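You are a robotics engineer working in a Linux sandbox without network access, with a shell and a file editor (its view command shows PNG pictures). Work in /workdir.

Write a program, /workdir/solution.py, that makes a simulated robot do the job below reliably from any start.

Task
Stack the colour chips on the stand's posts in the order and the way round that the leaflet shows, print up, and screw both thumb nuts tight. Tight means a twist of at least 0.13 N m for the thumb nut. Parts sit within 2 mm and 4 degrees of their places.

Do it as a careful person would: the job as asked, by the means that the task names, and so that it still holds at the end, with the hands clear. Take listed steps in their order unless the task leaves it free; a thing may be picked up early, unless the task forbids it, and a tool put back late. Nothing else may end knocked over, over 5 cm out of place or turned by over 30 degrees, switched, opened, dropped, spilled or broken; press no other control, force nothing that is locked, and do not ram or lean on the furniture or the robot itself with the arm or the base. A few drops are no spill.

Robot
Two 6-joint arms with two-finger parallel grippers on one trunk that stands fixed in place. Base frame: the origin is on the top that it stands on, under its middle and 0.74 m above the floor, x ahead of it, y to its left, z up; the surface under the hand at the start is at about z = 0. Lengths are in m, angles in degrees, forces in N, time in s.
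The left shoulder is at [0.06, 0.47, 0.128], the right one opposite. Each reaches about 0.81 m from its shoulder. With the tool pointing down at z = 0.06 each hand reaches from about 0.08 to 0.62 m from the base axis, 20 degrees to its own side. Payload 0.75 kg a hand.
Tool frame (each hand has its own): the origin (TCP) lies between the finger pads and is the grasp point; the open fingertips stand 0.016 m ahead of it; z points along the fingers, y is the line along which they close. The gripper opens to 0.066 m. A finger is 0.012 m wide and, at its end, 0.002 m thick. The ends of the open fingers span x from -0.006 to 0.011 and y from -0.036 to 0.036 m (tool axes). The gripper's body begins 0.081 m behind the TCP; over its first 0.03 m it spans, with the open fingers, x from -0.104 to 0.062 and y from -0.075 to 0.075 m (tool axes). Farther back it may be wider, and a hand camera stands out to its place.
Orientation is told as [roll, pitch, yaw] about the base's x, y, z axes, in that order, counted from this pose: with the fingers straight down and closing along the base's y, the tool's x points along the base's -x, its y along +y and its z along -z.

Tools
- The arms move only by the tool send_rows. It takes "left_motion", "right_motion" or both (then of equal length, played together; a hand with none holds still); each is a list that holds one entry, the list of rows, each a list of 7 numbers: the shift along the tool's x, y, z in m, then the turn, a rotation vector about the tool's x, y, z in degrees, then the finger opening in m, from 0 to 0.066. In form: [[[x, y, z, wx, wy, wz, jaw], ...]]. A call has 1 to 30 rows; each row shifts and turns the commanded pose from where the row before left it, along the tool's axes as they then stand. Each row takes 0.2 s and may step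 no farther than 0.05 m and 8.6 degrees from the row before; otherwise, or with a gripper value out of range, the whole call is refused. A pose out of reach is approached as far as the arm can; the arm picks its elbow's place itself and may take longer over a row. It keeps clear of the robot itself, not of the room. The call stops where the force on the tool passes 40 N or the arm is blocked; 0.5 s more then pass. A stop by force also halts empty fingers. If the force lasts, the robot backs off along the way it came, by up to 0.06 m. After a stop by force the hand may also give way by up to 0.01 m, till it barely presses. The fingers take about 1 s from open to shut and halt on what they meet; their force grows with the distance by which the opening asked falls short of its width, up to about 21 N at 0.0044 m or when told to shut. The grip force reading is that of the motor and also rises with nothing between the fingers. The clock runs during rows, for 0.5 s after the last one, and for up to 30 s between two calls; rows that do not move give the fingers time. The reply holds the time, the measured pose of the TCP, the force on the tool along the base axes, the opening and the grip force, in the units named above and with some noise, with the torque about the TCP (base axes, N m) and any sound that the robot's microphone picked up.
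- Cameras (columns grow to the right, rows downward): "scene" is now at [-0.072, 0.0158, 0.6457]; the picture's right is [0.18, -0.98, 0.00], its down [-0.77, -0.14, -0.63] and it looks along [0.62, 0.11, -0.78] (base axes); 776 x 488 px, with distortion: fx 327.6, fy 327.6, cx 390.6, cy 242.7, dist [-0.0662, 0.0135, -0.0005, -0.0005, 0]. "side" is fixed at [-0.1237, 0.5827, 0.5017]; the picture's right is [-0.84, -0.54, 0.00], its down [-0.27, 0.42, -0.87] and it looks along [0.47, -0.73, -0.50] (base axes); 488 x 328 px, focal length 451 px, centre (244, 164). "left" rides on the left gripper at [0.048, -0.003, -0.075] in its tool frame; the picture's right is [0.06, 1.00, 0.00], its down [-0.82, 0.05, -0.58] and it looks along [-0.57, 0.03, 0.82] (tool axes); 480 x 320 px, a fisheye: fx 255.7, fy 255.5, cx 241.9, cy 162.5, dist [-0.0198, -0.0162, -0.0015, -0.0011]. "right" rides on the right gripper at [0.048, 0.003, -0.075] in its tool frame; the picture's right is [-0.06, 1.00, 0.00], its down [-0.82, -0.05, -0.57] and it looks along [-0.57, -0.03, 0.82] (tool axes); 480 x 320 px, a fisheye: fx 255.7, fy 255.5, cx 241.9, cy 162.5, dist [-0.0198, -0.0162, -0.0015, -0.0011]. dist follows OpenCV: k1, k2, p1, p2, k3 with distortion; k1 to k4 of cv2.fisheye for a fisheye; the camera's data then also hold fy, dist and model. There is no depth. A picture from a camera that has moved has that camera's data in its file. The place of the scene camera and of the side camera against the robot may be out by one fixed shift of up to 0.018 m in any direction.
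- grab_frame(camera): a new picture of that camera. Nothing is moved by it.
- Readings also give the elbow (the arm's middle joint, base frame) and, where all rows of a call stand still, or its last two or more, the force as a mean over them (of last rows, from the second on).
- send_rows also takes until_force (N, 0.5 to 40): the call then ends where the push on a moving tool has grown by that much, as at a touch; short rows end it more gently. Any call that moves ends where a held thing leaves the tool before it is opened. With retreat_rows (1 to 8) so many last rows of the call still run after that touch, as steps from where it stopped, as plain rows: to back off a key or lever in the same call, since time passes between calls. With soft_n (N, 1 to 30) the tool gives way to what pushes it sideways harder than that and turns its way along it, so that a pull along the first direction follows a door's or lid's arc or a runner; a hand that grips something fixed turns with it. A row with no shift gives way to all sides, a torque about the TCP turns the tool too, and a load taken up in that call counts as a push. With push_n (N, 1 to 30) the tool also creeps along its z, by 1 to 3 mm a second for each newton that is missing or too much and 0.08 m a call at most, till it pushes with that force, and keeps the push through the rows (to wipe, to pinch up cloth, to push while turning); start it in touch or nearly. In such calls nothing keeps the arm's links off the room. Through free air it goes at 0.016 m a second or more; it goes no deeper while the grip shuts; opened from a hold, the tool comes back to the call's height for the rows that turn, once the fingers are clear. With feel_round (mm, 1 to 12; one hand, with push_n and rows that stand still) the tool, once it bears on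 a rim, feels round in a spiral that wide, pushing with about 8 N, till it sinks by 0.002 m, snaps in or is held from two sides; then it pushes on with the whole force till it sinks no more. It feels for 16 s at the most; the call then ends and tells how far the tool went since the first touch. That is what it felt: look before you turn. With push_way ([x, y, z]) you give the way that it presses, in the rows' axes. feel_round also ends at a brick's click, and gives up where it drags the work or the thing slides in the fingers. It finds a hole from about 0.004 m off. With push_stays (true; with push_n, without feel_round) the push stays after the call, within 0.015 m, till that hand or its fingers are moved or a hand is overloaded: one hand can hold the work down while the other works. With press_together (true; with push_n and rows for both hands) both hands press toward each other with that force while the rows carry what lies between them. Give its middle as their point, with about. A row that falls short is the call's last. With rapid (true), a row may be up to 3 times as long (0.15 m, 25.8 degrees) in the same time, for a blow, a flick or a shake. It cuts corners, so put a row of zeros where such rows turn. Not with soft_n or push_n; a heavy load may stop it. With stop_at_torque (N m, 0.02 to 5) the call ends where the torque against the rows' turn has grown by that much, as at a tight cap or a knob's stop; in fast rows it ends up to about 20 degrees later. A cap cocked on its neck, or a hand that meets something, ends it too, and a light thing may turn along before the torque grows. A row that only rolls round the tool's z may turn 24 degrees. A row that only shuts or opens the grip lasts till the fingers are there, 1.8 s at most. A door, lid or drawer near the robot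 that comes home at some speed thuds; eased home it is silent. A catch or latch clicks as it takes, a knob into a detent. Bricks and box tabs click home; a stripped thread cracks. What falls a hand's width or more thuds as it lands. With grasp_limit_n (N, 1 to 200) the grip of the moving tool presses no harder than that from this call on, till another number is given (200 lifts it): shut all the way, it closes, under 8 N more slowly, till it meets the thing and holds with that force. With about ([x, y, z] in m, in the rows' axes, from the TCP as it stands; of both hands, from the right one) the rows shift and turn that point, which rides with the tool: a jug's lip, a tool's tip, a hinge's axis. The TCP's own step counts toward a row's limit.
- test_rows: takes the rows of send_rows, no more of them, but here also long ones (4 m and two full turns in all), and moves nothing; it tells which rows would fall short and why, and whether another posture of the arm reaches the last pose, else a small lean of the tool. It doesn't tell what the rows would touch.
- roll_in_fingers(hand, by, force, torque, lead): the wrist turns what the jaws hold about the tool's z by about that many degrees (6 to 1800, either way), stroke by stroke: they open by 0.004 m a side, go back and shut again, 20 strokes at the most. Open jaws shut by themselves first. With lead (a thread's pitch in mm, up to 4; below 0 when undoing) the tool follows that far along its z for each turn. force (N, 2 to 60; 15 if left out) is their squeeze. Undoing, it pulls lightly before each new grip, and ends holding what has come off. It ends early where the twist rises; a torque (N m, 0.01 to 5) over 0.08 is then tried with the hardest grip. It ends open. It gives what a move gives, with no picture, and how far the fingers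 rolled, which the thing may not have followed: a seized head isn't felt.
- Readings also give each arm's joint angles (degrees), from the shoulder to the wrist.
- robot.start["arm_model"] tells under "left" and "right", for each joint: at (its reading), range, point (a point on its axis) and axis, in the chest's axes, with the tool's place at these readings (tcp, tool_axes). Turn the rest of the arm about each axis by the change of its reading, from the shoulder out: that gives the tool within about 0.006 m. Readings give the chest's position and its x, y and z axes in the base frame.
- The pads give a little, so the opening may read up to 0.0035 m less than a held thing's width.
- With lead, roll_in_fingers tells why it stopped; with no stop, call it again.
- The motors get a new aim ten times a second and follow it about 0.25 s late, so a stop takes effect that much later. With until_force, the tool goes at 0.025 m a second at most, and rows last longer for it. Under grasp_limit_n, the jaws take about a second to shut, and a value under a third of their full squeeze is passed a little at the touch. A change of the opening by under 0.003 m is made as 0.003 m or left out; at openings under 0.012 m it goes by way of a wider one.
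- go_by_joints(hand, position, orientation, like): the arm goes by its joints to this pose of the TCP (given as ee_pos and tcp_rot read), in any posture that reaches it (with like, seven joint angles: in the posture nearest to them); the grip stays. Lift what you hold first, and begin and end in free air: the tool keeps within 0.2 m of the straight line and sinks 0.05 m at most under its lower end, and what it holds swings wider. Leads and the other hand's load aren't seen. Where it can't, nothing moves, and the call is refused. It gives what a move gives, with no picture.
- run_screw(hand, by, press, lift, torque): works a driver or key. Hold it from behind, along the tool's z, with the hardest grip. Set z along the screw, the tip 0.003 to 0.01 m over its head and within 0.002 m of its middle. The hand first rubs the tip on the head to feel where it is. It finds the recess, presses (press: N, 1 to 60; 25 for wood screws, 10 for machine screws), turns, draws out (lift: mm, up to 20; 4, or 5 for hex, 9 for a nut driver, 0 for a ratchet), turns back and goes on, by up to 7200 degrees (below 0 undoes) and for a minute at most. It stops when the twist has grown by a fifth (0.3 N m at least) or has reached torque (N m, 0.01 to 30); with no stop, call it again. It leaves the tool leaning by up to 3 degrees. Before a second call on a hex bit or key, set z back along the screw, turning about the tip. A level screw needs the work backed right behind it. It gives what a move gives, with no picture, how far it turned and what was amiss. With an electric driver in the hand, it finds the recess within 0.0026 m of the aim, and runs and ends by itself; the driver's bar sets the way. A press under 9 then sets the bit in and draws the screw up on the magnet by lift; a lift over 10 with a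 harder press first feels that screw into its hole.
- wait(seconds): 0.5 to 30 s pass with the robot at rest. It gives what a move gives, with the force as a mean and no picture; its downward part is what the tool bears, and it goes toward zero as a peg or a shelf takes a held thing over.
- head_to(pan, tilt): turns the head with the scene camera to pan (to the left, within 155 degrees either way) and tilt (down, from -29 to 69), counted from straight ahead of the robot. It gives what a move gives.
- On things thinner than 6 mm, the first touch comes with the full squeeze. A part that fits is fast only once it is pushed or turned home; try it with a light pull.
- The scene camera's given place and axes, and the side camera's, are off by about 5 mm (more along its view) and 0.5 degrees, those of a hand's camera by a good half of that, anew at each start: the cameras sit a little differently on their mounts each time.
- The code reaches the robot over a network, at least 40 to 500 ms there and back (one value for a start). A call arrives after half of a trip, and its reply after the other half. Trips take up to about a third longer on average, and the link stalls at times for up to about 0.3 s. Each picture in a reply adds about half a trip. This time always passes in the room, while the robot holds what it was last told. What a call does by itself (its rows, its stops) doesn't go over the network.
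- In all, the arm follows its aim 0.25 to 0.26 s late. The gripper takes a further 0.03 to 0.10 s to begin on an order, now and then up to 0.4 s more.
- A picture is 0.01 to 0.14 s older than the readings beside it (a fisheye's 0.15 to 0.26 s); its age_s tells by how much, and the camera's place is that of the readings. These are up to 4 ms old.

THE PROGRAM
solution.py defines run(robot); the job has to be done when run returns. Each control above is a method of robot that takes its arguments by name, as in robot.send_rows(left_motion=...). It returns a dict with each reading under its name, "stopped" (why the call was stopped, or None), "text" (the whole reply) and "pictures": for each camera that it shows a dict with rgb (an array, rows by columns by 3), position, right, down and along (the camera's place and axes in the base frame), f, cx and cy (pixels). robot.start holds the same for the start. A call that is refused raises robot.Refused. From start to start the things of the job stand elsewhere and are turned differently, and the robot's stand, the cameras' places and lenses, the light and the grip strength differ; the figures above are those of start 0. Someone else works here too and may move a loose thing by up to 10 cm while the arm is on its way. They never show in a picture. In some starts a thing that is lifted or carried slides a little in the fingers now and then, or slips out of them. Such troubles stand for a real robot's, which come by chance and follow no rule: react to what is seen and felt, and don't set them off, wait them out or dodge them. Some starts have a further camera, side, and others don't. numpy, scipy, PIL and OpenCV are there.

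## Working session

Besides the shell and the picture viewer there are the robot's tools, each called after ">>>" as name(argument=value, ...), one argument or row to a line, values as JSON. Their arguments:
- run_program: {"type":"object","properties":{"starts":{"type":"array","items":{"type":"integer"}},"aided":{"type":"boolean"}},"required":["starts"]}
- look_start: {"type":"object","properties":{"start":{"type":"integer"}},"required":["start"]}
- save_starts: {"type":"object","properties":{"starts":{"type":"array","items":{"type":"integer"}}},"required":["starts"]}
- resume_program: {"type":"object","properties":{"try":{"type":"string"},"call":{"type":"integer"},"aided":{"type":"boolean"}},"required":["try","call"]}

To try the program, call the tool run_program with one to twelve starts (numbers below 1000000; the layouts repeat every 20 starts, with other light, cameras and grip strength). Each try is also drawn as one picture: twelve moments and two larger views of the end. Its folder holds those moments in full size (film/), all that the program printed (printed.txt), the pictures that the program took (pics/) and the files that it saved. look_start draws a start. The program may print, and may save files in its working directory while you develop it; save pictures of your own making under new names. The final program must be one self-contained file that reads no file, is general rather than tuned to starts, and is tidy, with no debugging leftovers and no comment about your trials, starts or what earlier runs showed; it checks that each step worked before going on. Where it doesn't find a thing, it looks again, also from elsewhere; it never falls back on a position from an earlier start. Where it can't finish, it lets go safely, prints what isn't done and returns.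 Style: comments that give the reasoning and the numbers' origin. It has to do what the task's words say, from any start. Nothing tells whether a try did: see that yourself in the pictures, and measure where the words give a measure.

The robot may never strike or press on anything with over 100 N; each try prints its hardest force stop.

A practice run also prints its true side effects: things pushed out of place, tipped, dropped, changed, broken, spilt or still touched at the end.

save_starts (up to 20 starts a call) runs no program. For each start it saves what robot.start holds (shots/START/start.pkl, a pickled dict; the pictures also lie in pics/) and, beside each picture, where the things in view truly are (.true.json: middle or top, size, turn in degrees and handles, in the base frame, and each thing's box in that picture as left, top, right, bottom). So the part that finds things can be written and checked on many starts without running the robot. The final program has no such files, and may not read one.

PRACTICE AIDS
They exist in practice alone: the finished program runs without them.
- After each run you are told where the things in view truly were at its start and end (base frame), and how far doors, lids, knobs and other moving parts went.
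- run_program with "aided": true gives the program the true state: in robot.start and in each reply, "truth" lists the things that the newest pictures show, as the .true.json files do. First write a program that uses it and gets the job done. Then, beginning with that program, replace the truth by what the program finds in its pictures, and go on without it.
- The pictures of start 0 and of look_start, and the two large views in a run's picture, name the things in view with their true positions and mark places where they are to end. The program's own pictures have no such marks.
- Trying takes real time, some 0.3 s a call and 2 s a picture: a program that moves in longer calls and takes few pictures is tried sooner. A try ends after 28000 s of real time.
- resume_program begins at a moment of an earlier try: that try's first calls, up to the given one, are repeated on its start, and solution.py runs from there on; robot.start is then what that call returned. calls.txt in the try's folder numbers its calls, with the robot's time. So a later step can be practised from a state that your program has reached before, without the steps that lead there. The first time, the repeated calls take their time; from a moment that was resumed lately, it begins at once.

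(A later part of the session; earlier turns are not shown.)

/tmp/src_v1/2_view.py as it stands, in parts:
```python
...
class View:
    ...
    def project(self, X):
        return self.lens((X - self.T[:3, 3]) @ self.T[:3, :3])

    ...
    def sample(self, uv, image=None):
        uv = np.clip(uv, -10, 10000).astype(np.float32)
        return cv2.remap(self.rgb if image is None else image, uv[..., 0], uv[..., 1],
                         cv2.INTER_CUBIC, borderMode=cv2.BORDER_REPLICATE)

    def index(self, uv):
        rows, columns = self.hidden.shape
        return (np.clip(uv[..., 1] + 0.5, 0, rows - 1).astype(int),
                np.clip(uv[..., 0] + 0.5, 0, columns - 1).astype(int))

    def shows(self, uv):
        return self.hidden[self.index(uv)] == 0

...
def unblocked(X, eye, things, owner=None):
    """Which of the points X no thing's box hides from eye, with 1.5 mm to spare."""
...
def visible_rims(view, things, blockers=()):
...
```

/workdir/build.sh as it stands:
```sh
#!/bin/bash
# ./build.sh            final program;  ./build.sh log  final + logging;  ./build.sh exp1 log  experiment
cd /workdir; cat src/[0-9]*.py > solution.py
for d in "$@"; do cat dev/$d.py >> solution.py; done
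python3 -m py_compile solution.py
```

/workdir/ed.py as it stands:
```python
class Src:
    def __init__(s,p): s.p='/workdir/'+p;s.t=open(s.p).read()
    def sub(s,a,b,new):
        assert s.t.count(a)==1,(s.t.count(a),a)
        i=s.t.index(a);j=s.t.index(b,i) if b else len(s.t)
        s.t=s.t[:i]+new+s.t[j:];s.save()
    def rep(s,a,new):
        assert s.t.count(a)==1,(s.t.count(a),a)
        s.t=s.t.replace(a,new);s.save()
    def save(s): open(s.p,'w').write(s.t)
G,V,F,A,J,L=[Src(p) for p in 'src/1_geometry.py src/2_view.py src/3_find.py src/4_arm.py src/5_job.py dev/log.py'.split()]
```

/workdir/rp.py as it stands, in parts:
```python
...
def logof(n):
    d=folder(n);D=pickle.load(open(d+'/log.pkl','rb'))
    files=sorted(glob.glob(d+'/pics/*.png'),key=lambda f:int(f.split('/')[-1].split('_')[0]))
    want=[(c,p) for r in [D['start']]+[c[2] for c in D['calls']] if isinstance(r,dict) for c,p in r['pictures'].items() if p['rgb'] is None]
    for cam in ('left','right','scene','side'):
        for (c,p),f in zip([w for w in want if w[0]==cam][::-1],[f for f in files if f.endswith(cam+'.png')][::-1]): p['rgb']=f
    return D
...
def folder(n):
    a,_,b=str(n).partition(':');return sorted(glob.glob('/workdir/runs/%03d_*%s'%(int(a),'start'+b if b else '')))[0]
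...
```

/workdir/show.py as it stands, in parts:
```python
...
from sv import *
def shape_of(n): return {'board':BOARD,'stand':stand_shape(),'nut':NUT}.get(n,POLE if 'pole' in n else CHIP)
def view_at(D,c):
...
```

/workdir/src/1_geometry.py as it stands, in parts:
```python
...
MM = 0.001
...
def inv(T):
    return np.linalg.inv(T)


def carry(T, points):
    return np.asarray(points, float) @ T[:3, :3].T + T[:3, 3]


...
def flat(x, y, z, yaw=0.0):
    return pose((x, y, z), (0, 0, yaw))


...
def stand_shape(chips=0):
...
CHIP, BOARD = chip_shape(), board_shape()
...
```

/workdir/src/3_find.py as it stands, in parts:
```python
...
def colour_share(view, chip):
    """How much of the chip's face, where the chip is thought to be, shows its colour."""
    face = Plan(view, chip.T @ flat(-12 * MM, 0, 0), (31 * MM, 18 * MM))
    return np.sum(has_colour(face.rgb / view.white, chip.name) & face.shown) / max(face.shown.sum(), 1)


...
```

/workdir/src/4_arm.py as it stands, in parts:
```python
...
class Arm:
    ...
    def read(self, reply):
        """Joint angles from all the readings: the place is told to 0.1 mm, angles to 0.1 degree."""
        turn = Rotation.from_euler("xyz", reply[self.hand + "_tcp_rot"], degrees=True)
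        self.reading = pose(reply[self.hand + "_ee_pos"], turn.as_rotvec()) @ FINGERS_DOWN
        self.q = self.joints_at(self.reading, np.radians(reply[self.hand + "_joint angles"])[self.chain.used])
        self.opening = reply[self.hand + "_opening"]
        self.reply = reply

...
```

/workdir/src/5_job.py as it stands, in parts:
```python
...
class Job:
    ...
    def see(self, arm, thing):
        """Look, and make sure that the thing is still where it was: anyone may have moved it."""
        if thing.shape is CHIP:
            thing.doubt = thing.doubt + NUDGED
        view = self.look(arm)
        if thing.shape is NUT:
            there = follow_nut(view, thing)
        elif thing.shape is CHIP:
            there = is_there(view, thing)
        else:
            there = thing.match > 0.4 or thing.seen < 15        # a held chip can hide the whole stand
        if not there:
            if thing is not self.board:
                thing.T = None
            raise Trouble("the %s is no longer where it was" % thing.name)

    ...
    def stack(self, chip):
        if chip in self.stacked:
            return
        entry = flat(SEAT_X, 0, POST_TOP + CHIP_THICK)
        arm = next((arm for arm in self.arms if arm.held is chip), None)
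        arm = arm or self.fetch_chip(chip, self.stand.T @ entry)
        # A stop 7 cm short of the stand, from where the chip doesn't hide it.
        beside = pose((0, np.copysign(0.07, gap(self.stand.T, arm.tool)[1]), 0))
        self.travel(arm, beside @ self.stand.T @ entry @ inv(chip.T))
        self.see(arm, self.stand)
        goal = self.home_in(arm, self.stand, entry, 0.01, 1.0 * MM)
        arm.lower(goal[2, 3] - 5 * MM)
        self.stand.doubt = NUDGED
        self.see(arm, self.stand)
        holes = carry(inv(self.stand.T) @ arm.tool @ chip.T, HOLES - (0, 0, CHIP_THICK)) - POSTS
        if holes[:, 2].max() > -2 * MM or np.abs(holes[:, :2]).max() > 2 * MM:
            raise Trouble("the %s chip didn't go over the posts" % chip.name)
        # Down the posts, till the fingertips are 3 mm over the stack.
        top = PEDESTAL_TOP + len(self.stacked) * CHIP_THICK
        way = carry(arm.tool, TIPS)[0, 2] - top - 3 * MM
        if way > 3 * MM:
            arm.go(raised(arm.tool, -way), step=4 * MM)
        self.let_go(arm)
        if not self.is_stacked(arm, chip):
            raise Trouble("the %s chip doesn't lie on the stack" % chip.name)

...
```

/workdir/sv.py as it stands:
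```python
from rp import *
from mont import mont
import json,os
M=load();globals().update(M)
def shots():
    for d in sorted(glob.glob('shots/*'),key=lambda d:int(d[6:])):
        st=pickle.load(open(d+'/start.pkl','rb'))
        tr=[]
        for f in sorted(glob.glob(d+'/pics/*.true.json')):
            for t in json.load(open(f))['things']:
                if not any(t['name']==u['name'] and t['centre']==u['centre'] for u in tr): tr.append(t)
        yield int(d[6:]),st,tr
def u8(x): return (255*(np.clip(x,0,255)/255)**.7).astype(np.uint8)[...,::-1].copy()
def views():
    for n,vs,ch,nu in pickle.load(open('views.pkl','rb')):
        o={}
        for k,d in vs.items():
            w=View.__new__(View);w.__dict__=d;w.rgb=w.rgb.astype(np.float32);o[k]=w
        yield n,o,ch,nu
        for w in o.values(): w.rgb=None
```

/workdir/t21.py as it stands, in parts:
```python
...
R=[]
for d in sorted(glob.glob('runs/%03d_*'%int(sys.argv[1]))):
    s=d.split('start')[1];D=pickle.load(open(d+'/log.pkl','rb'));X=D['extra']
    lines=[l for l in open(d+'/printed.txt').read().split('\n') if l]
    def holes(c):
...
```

View /workdir/v/s.png

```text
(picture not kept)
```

```bash
cd /workdir; cat > t22.py <<'E'
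from show import *
args=[]
for d in sorted(glob.glob('runs/%03d_*'%int(sys.argv[1]))):
    s=d.split('start')[1];lines=[l for l in open(d+'/printed.txt').read().split('\n') if l];D=None
    for i,l in enumerate(lines):
        if 'no longer' in l or "doesn't lie" in l:
            D=D or logof(sys.argv[1]+':'+s);name=l.split()[3];c=int(lines[i-1].split()[0])
            v,th,held=view_at(D,c);t=[t for t in th if t.name==name][0]
            X,uv,n,o=visible_rims(v,th,[held] if held else [])
            print(s,c,name,'seen',(o==th.index(t)).sum(),'match %.2f'%t.match,'colour %.2f'%colour_share(v,t) if t.shape is CHIP else '',(t.T[:3,3]/MM).round(1),'tool',((v.T@inv(v.mount))[:3,3]/MM).round(),lines[i-1].split()[5])
E
python3 t22.py 15 | sed 's/  */ /g'
```

```text
110 52 black seen 108 match 0.50 colour 0.76 [-65.6 111.4 19.1] tool [-66. 113. 114.] 0.85
110 500 stand seen 177 match 0.37 [-11. -11.1 0. ] tool [ 32. -23. 85.] 0.82
131 24 black seen 98 match 0.50 colour 0.93 [ 63. 186.4 19.1] tool [ 48. 190. 49.] 0.82
153 147 stand seen 149 match 0.36 [-12.9 0.2 0. ] tool [-28. 70. 113.] 0.95
174 24 black seen 95 match 0.51 colour 0.90 [ 63. 186.5 19.1] tool [ 32. 190. 50.] 0.81
219 405 stand seen 149 match 0.39 [-13.1 0.8 0. ] tool [28. -1. 87.] 0.81
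224 23 black seen 98 match 0.53 colour 0.89 [ 62.7 186.9 19.1] tool [ 62. 185. 49.] 0.75
43 439 stand seen 181 match 0.35 [-12.3 -4.6 0. ] tool [31. -9. 87.] 0.81
65 87 orange seen 90 match 1.00 colour 0.18 [-65.1 112.7 19.1] tool [-59. 116. 50.] 0.95
65 97 orange seen 102 match 0.99 colour 0.17 [-64.9 112.8 19. ] tool [-62. 115. 48.] 0.94
65 107 orange seen 90 match 0.98 colour 0.26 [-65. 112.8 19.2] tool [-60. 118. 53.] 0.96
65 256 pink seen 98 match 1.00 colour 0.27 [-64.7 259.9 19.1] tool [-63. 256. 53.] 0.98
65 504 stand seen 150 match 0.32 [-15.9 -5. 0. ] tool [25. -9. 99.] 0.81
88 232 stand seen 159 match 0.23 [-13. 0.6 0. ] tool [-29. 72. 114.] 0.93
```

```bash
cd /workdir && sed -i "s/def shape_of(n): return {'board':BOARD,'stand':stand_shape()/def shape_of(n): return {'board':BOARD,'stand':stand_shape(1)/" show.py && python3 show.py 15:110 1.0 52 500 15:131 24 15:153 147 15:219 405 15:65 87 256 15:88 232
```

```text
(no output)
```

View /workdir/v/s.png

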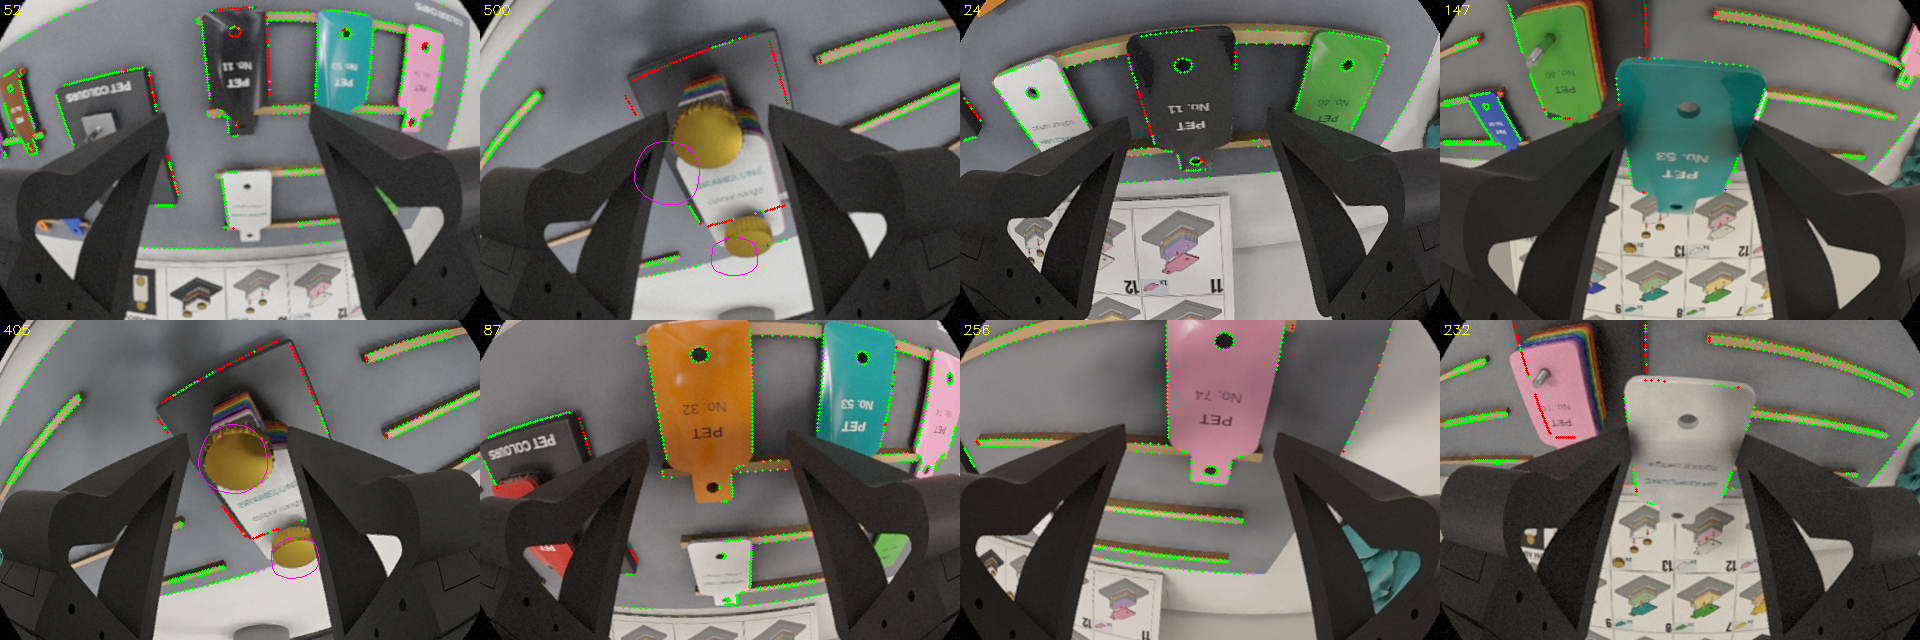

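```bash
cd /workdir && cat > nutlog.py <<'E'
import sys,re,glob
for a in sys.argv[1:]:
    r,s=a.split(':');on=False;print('==',s,end='')
    for l in open('runs/%03d_start%s/printed.txt'%(int(r),s)):
        w=l.replace('[',' ').replace(']',' ').split()
        if 'SEAT_NUT' in l: on=True;print('\nSEAT',w[0],end=' ')
        if 'FASTEN' in l and 'Trying' not in last: on=False
        last=l
        if not on or len(w)<3: continue
        if w[2]=='look' and 'stand' in w: i=w.index('stand');st='(%s %s %s)'%tuple(w[i+1:i+4]);m=w[i+4]; print(st if st!=globals().get('st0') else '.',end='');st0=st
        elif w[2]=='miss': print('P',end='')
        elif w[2]=='roll' and w[4]=='0': print(' R%s[%s %s]'%(w[3],w[-3],w[-2]) if abs(int(w[3]))>9 else ' %.0f'%(100*float(w[7])),end='')
        elif w[2]=='grip' and w[3]=='0': print(' G[%s %s]'%(w[6],w[7]),end='')
        elif w[2]=='tight': print(' tight',w[3],w[5],end=' ')
        elif w[0]=='Trying': print(' !',end='')
    print()
E
python3 nutlog.py 15:174 15:238 15:131 15:219
```

```text
== 174
SEAT 279 (-12.7 0.5 -0.)(-12.6 0.5 -0.)P(-12.7 0.5 -0.)P(-12.8 0.7 -0.1) R107[-41.2 -2.8](-12.8 0.9 -0.3)(-13.6 0.9 -0.3)P(-13.4 0.9 -0.3)P R270[-40.3 -0.7](-13.4 1.1 -0.4) R270[-40.3 -0.6](-13.4 1. -0.3) R271[-40.4 -0.7](-13.4 0.9 -0.1) R271[-40. -0.](-13.5 0.8 -0.2) R270[-40.4 -0.5](-13.5 0.9 -0.3) R270[-40.4 -0.6](-13.5 0.8 -0.1) R271[-40.5 -0.5](-13.5 0.7 -0.) R113[-40.6 0.5](-13.7 1. 0.3).P(-13.7 0.9 0.3)P G[-39.3 3.3] 4 10 8 6 12 16 12 15 20 14 19 23 23 19 26 25 24 26 29 tight True 5 
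SEAT 377 (-13.7 0.8 0.2)(-13.7 0.7 0.2)P(-13.7 0.9 0.2)P(-13.8 0.8 0.2)P(-13.8 0.7 0.2)P.P(-13.8 0.5 0.) R114[27.3 -3.](-15.6 -0.1 1.3)(-15.5 -0.6 1.4)P(-15.4 -0.6 1.3)P R270[28.5 -6.8](-15.3 -1.7 -1.2).P R270[28.9 -10.4](-15.1 -4.1 -2.)(-15. -4. -2.)P R270[29.4 -13.7](-14.6 -6.2 -4.1)(-14.4 -6.2 -4.1)P R270[29.9 -17.4](-13.9 -7.9 -6.2)(-13.7 -7.9 -6.2)P(-13.6 -7.9 -6.2)P R270[30.3 -19.2](-13.6 -9.1 -7.6)(-13.4 -9.1 -7.6)P R270[30.3 -24.](-13. -11.3 -10.)(-12.8 -11.4 -10.)P R270[30.4 -27.7](-12.6 -13.7 -12.3)(-12.4 -13.7 -12.2)P(-12.3 -13.7 -12.2)P R107[33.7 -23.9]..P G[34.5 -25.] 8 12 12 10 7 9 11 13 18 10 16 21 23 22 24 24 28 31 tight True 6 
== 238
SEAT 253 (-11.3 0.7 0.)(-11.2 0.8 0.)P(-11.2 0.8 -0.)P.P(-11.2 0.6 -0.1) R102[-38.7 -0.2](-11.2 0.9 -0.6)(-13.3 0.9 -0.5)P(-13.4 0.9 -0.5)P R270[-39.8 -0.7](-13.4 0.8 -0.4)(-13.3 0.8 -0.5)P(-13.4 0.8 -0.5)P R271[-39.9 -0.2](-13.5 0.8 -0.4) R270[-39.8 0.3](-13.4 0.7 -0.4) R270[-40. 0.3](-13.6 0.9 -0.4) R271[-39.8 -0.3](-13.3 0.7 -0.4) R270[-40. -0.4](-13.4 0.7 -0.4) R270[-39.7 0.8](-13.7 0.9 -0.6) R116[-41.7 0.3](-13.5 1.7 -0.8)(-13.5 1.6 -0.7)P(-13.5 1.7 -0.7)P(-13.5 1.6 -0.6)P(-13.5 1.7 -0.6)P.P G[-39.5 3.9] 6 4 7 6 5 6 4 9 3 6 8 10 7 5 8 13 6 7 12 11 18 20 18 20 20 22 19 tight False 106 (-14. 3.6 -2.1).P(-14.1 3.5 -2.1)P G[-40.2 6.8] 7 18 22 26 26 28 32 tight True 127 
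SEAT 424 (-13.7 3.2 -2.1).P(-13.7 3.2 -2.2)P(-13.8 3.2 -2.2)P(-13.8 3.1 -2.2) R107[27. -0.2](-17.4 3.1 -2.1)(-17.2 3.2 -2.1)P R270[27.7 -5.1](-16.6 1.1 -4.2)(-16.4 1.1 -4.2)P R270[28.5 -11.4](-15. -2.3 -7.9)(-14.7 -2.3 -7.9)P(-14.6 -2.3 -7.9)P(-14.6 -2.4 -7.9)P(-14.5 -2.3 -7.9)P R270[29.6 -14.2](-13.9 -4. -9.6)(-13.7 -4. -9.6)P(-13.6 -3.9 -9.6)P(-13.6 -4. -9.6)P.P R270[30.2 -17.1](-13.2 -5.5 -11.2)(-12.9 -5.5 -11.2)P.P R270[30.8 -17.8](-12.8 -6.3 -12.1)(-12.5 -6.4 -12.1)P R269[30.8 -20.1].(-11.8 -7.5 -13.1)P(-11.9 -7.5 -13.1)P.P R269[31.2 -24.](-11.5 -9.5 -15.3)(-11.3 -9.5 -15.3)P R115[34.4 -21.4]..P G[33.4 -22.5] 8 6 10 6 8 12 16 18 21 16 21 20 21 19 29 tight True 7 
== 131
SEAT 296 (-12.6 0.4 -0.)(-12.5 0.5 -0.)P.P.P.P.P(-12.5 0.6 -0.)P(-11.6 0.4 0.1) R107[-40.5 -1.9](-11.5 1.9 -0.9)(-13.3 1.9 -0.8)P(-13.4 1.9 -0.8)P.P R271[-39.7 2.](-13.4 2.1 -0.8) R270[-39.7 1.3](-13.4 1.9 -0.8) R271[-39.7 1.5](-13.4 1.9 -0.9) R270[-39.9 1.4](-13.4 2. -0.9) R270[-40. 1.3](-13.4 1.9 -0.9) R270[-39.9 1.](-13.4 1.9 -0.8) R271[-40.1 0.9](-13.4 2. -0.8) R114[-40.8 1.6](-12.9 2.1 -0.6)(-12.9 2.1 -0.7)P(-12.9 2. -0.6)P G[-38.5 5.] 8 9 7 12 11 10 20 18 18 19 22 25 20 27 24 23 24 29 tight True 5 
SEAT 406 (-12.5 1.7 -0.7)(-12.6 1.7 -0.7)P(-12.7 1.8 -0.7)P.P(-12.7 1.8 -0.9) R113[28.4 -1.3].(-14.1 1.6 0.)P(-14. 1.5 -0.)P R271[28.3 -0.4]. R271[28.7 -1.4].(-13.7 0.8 -0.8)P R270[28.5 -2.2]. R270[29. -3.2](-13.7 -0.1 -1.8) R270[29.2 -2.8](-13.7 -0.3 -2.2) R270[29.1 -3.8](-13.9 -0.7 -2.3) R271[29.3 -3.5](-14.1 -0.6 -2.3) R105[28.6 -2.7]..P.P G[29.3 -1.1] 2 -0 8 4 5 9 17 18 16 20 26 22 27 22 24 17 23 21 22 21 11 14 4 29 tight True 36 
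== 219
SEAT 280 (-12.6 0.4 -0.1).P(-12.6 0.5 -0.1)P.P(-11.5 0.7 -0.1) R108[-40.7 -2.2](-11.5 1. -0.4)(-13.4 0.9 -0.3)P(-13.3 0.9 -0.4)P R270[-40.2 -0.3](-13.3 1.1 -0.2) R270[-40.3 -0.1](-13.3 0.9 -0.2) R270[-40.7 -0.2](-13.3 0.9 -0.1)(-13.8 0.8 -0.1)P(-13.7 0.8 -0.1)P R270[-40.5 0.3]. R270[-40.6 -0.6](-13.7 1. 0.2) R270[-40.4 -0.4](-13.7 0.8 -0.1)(-13.7 0.8 -0.2)P R270[-40.6 -0.3](-13.7 0.9 -0.) R112[-40.9 0.1](-13.2 1.2 0.).P(-13.2 1.1 0.)P G[-38.7 3.6] 7 6 10 8 9 13 13 17 18 16 16 22 22 24 26 25 28 34 tight True 8 
SEAT 385 (-13. 0.7 0.)(-13.1 0.7 -0.)P.P(-13.1 0.8 -0.2) R115[27.1 -1.4]. R270[27.9 -1.7]. R270[28.3 -1.7]. !
```

```bash
cd /workdir && cat > t23.py <<'E'
from show import *
import matplotlib;matplotlib.use('Agg');import matplotlib.pyplot as plt
edges={'rear':((-65,-38),(-65,38),(-1,0)),'front':((65,-38),(65,38),(1,0)),'left':((-58,45),(58,45),(0,1)),'right':((-58,-45),(58,-45),(0,-1))}
fig,ax=plt.subplots(4,4,figsize=(19,10))
for row,run in enumerate(('15:174','15:238','15:219','15:65')):
    D=logof(run);P={k:[] for k in edges}
    last=[int(l.split()[0]) for l in open(folder(run)+'/printed.txt') if 'SEAT_NUT right 1' in l][0]+22
    for c,L in D['extra'].items():
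        if c>last or np.linalg.norm(L['T'][:2,3]-(-.013,0))>.16: continue
        v,th,held=view_at(D,c);st=[t for t in th if t.name=='stand'][0];st.T=flat(-.013,.0005,0);st.shape=stand_shape(11)
        for k,(a,b,n) in edges.items():
            xy=np.linspace(a,b,40)*MM;top=carry(st.T,np.c_[xy,np.full(40,.01864)]);eye=v.T[:3,3]
            s=np.arange(-8,14,.25)*MM;X=top[:,None]+s[:,None]*np.r_[n,0]
            ok=v.shows(v.project(X)).all(1)&unblocked(X[:,0]+(0,0,.002),eye,[st]+([held] if held else []))&unblocked(X[:,-1]+(0,0,.002),eye,[st]+([held] if held else []))
            if ok.sum()<10: continue
            slope=((eye-top[0])[:2]@n)/(eye[2]-.0186)
            P[k].append((slope,np.median(v.sample(v.project(X[ok])).mean(2),0)))
    for a,k in zip(ax[row],edges):
        if not P[k]: continue
        P[k].sort(key=lambda p:p[0]);keep=[P[k][0]]
        for p in P[k]:
            if p[0]>keep[-1][0]+.09: keep.append(p)
        for sl,p in keep:
            l,=a.plot(s/MM,p,label='%.2f'%sl)
            if sl>0: a.plot(sl*10,np.interp(sl*10,s/MM,p),'o',c=l.get_color())
        a.legend(fontsize=7);a.set_title(run+k);a.axvline(0,c='k',lw=.5)
plt.tight_layout();plt.savefig('v/s.png',dpi=90)
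E
python3 t23.py
```

```text
Traceback (most recent call last):
  File "/workdir/t23.py", line 2, in <module>
    import matplotlib;matplotlib.use('Agg');import matplotlib.pyplot as plt
    ^^^^^^^^^^^^^^^^^
ModuleNotFoundError: No module named 'matplotlib'
```

```bash
cd /workdir && wc -l src/*.py src/dev/*.py && cat build.sh ed.py
```

```text
  202 src/1_geometry.py
  197 src/2_view.py
  282 src/3_find.py
  342 src/4_arm.py
  567 src/5_job.py
 1590 totalwc: 'src/dev/*.py': No such file or directory
```

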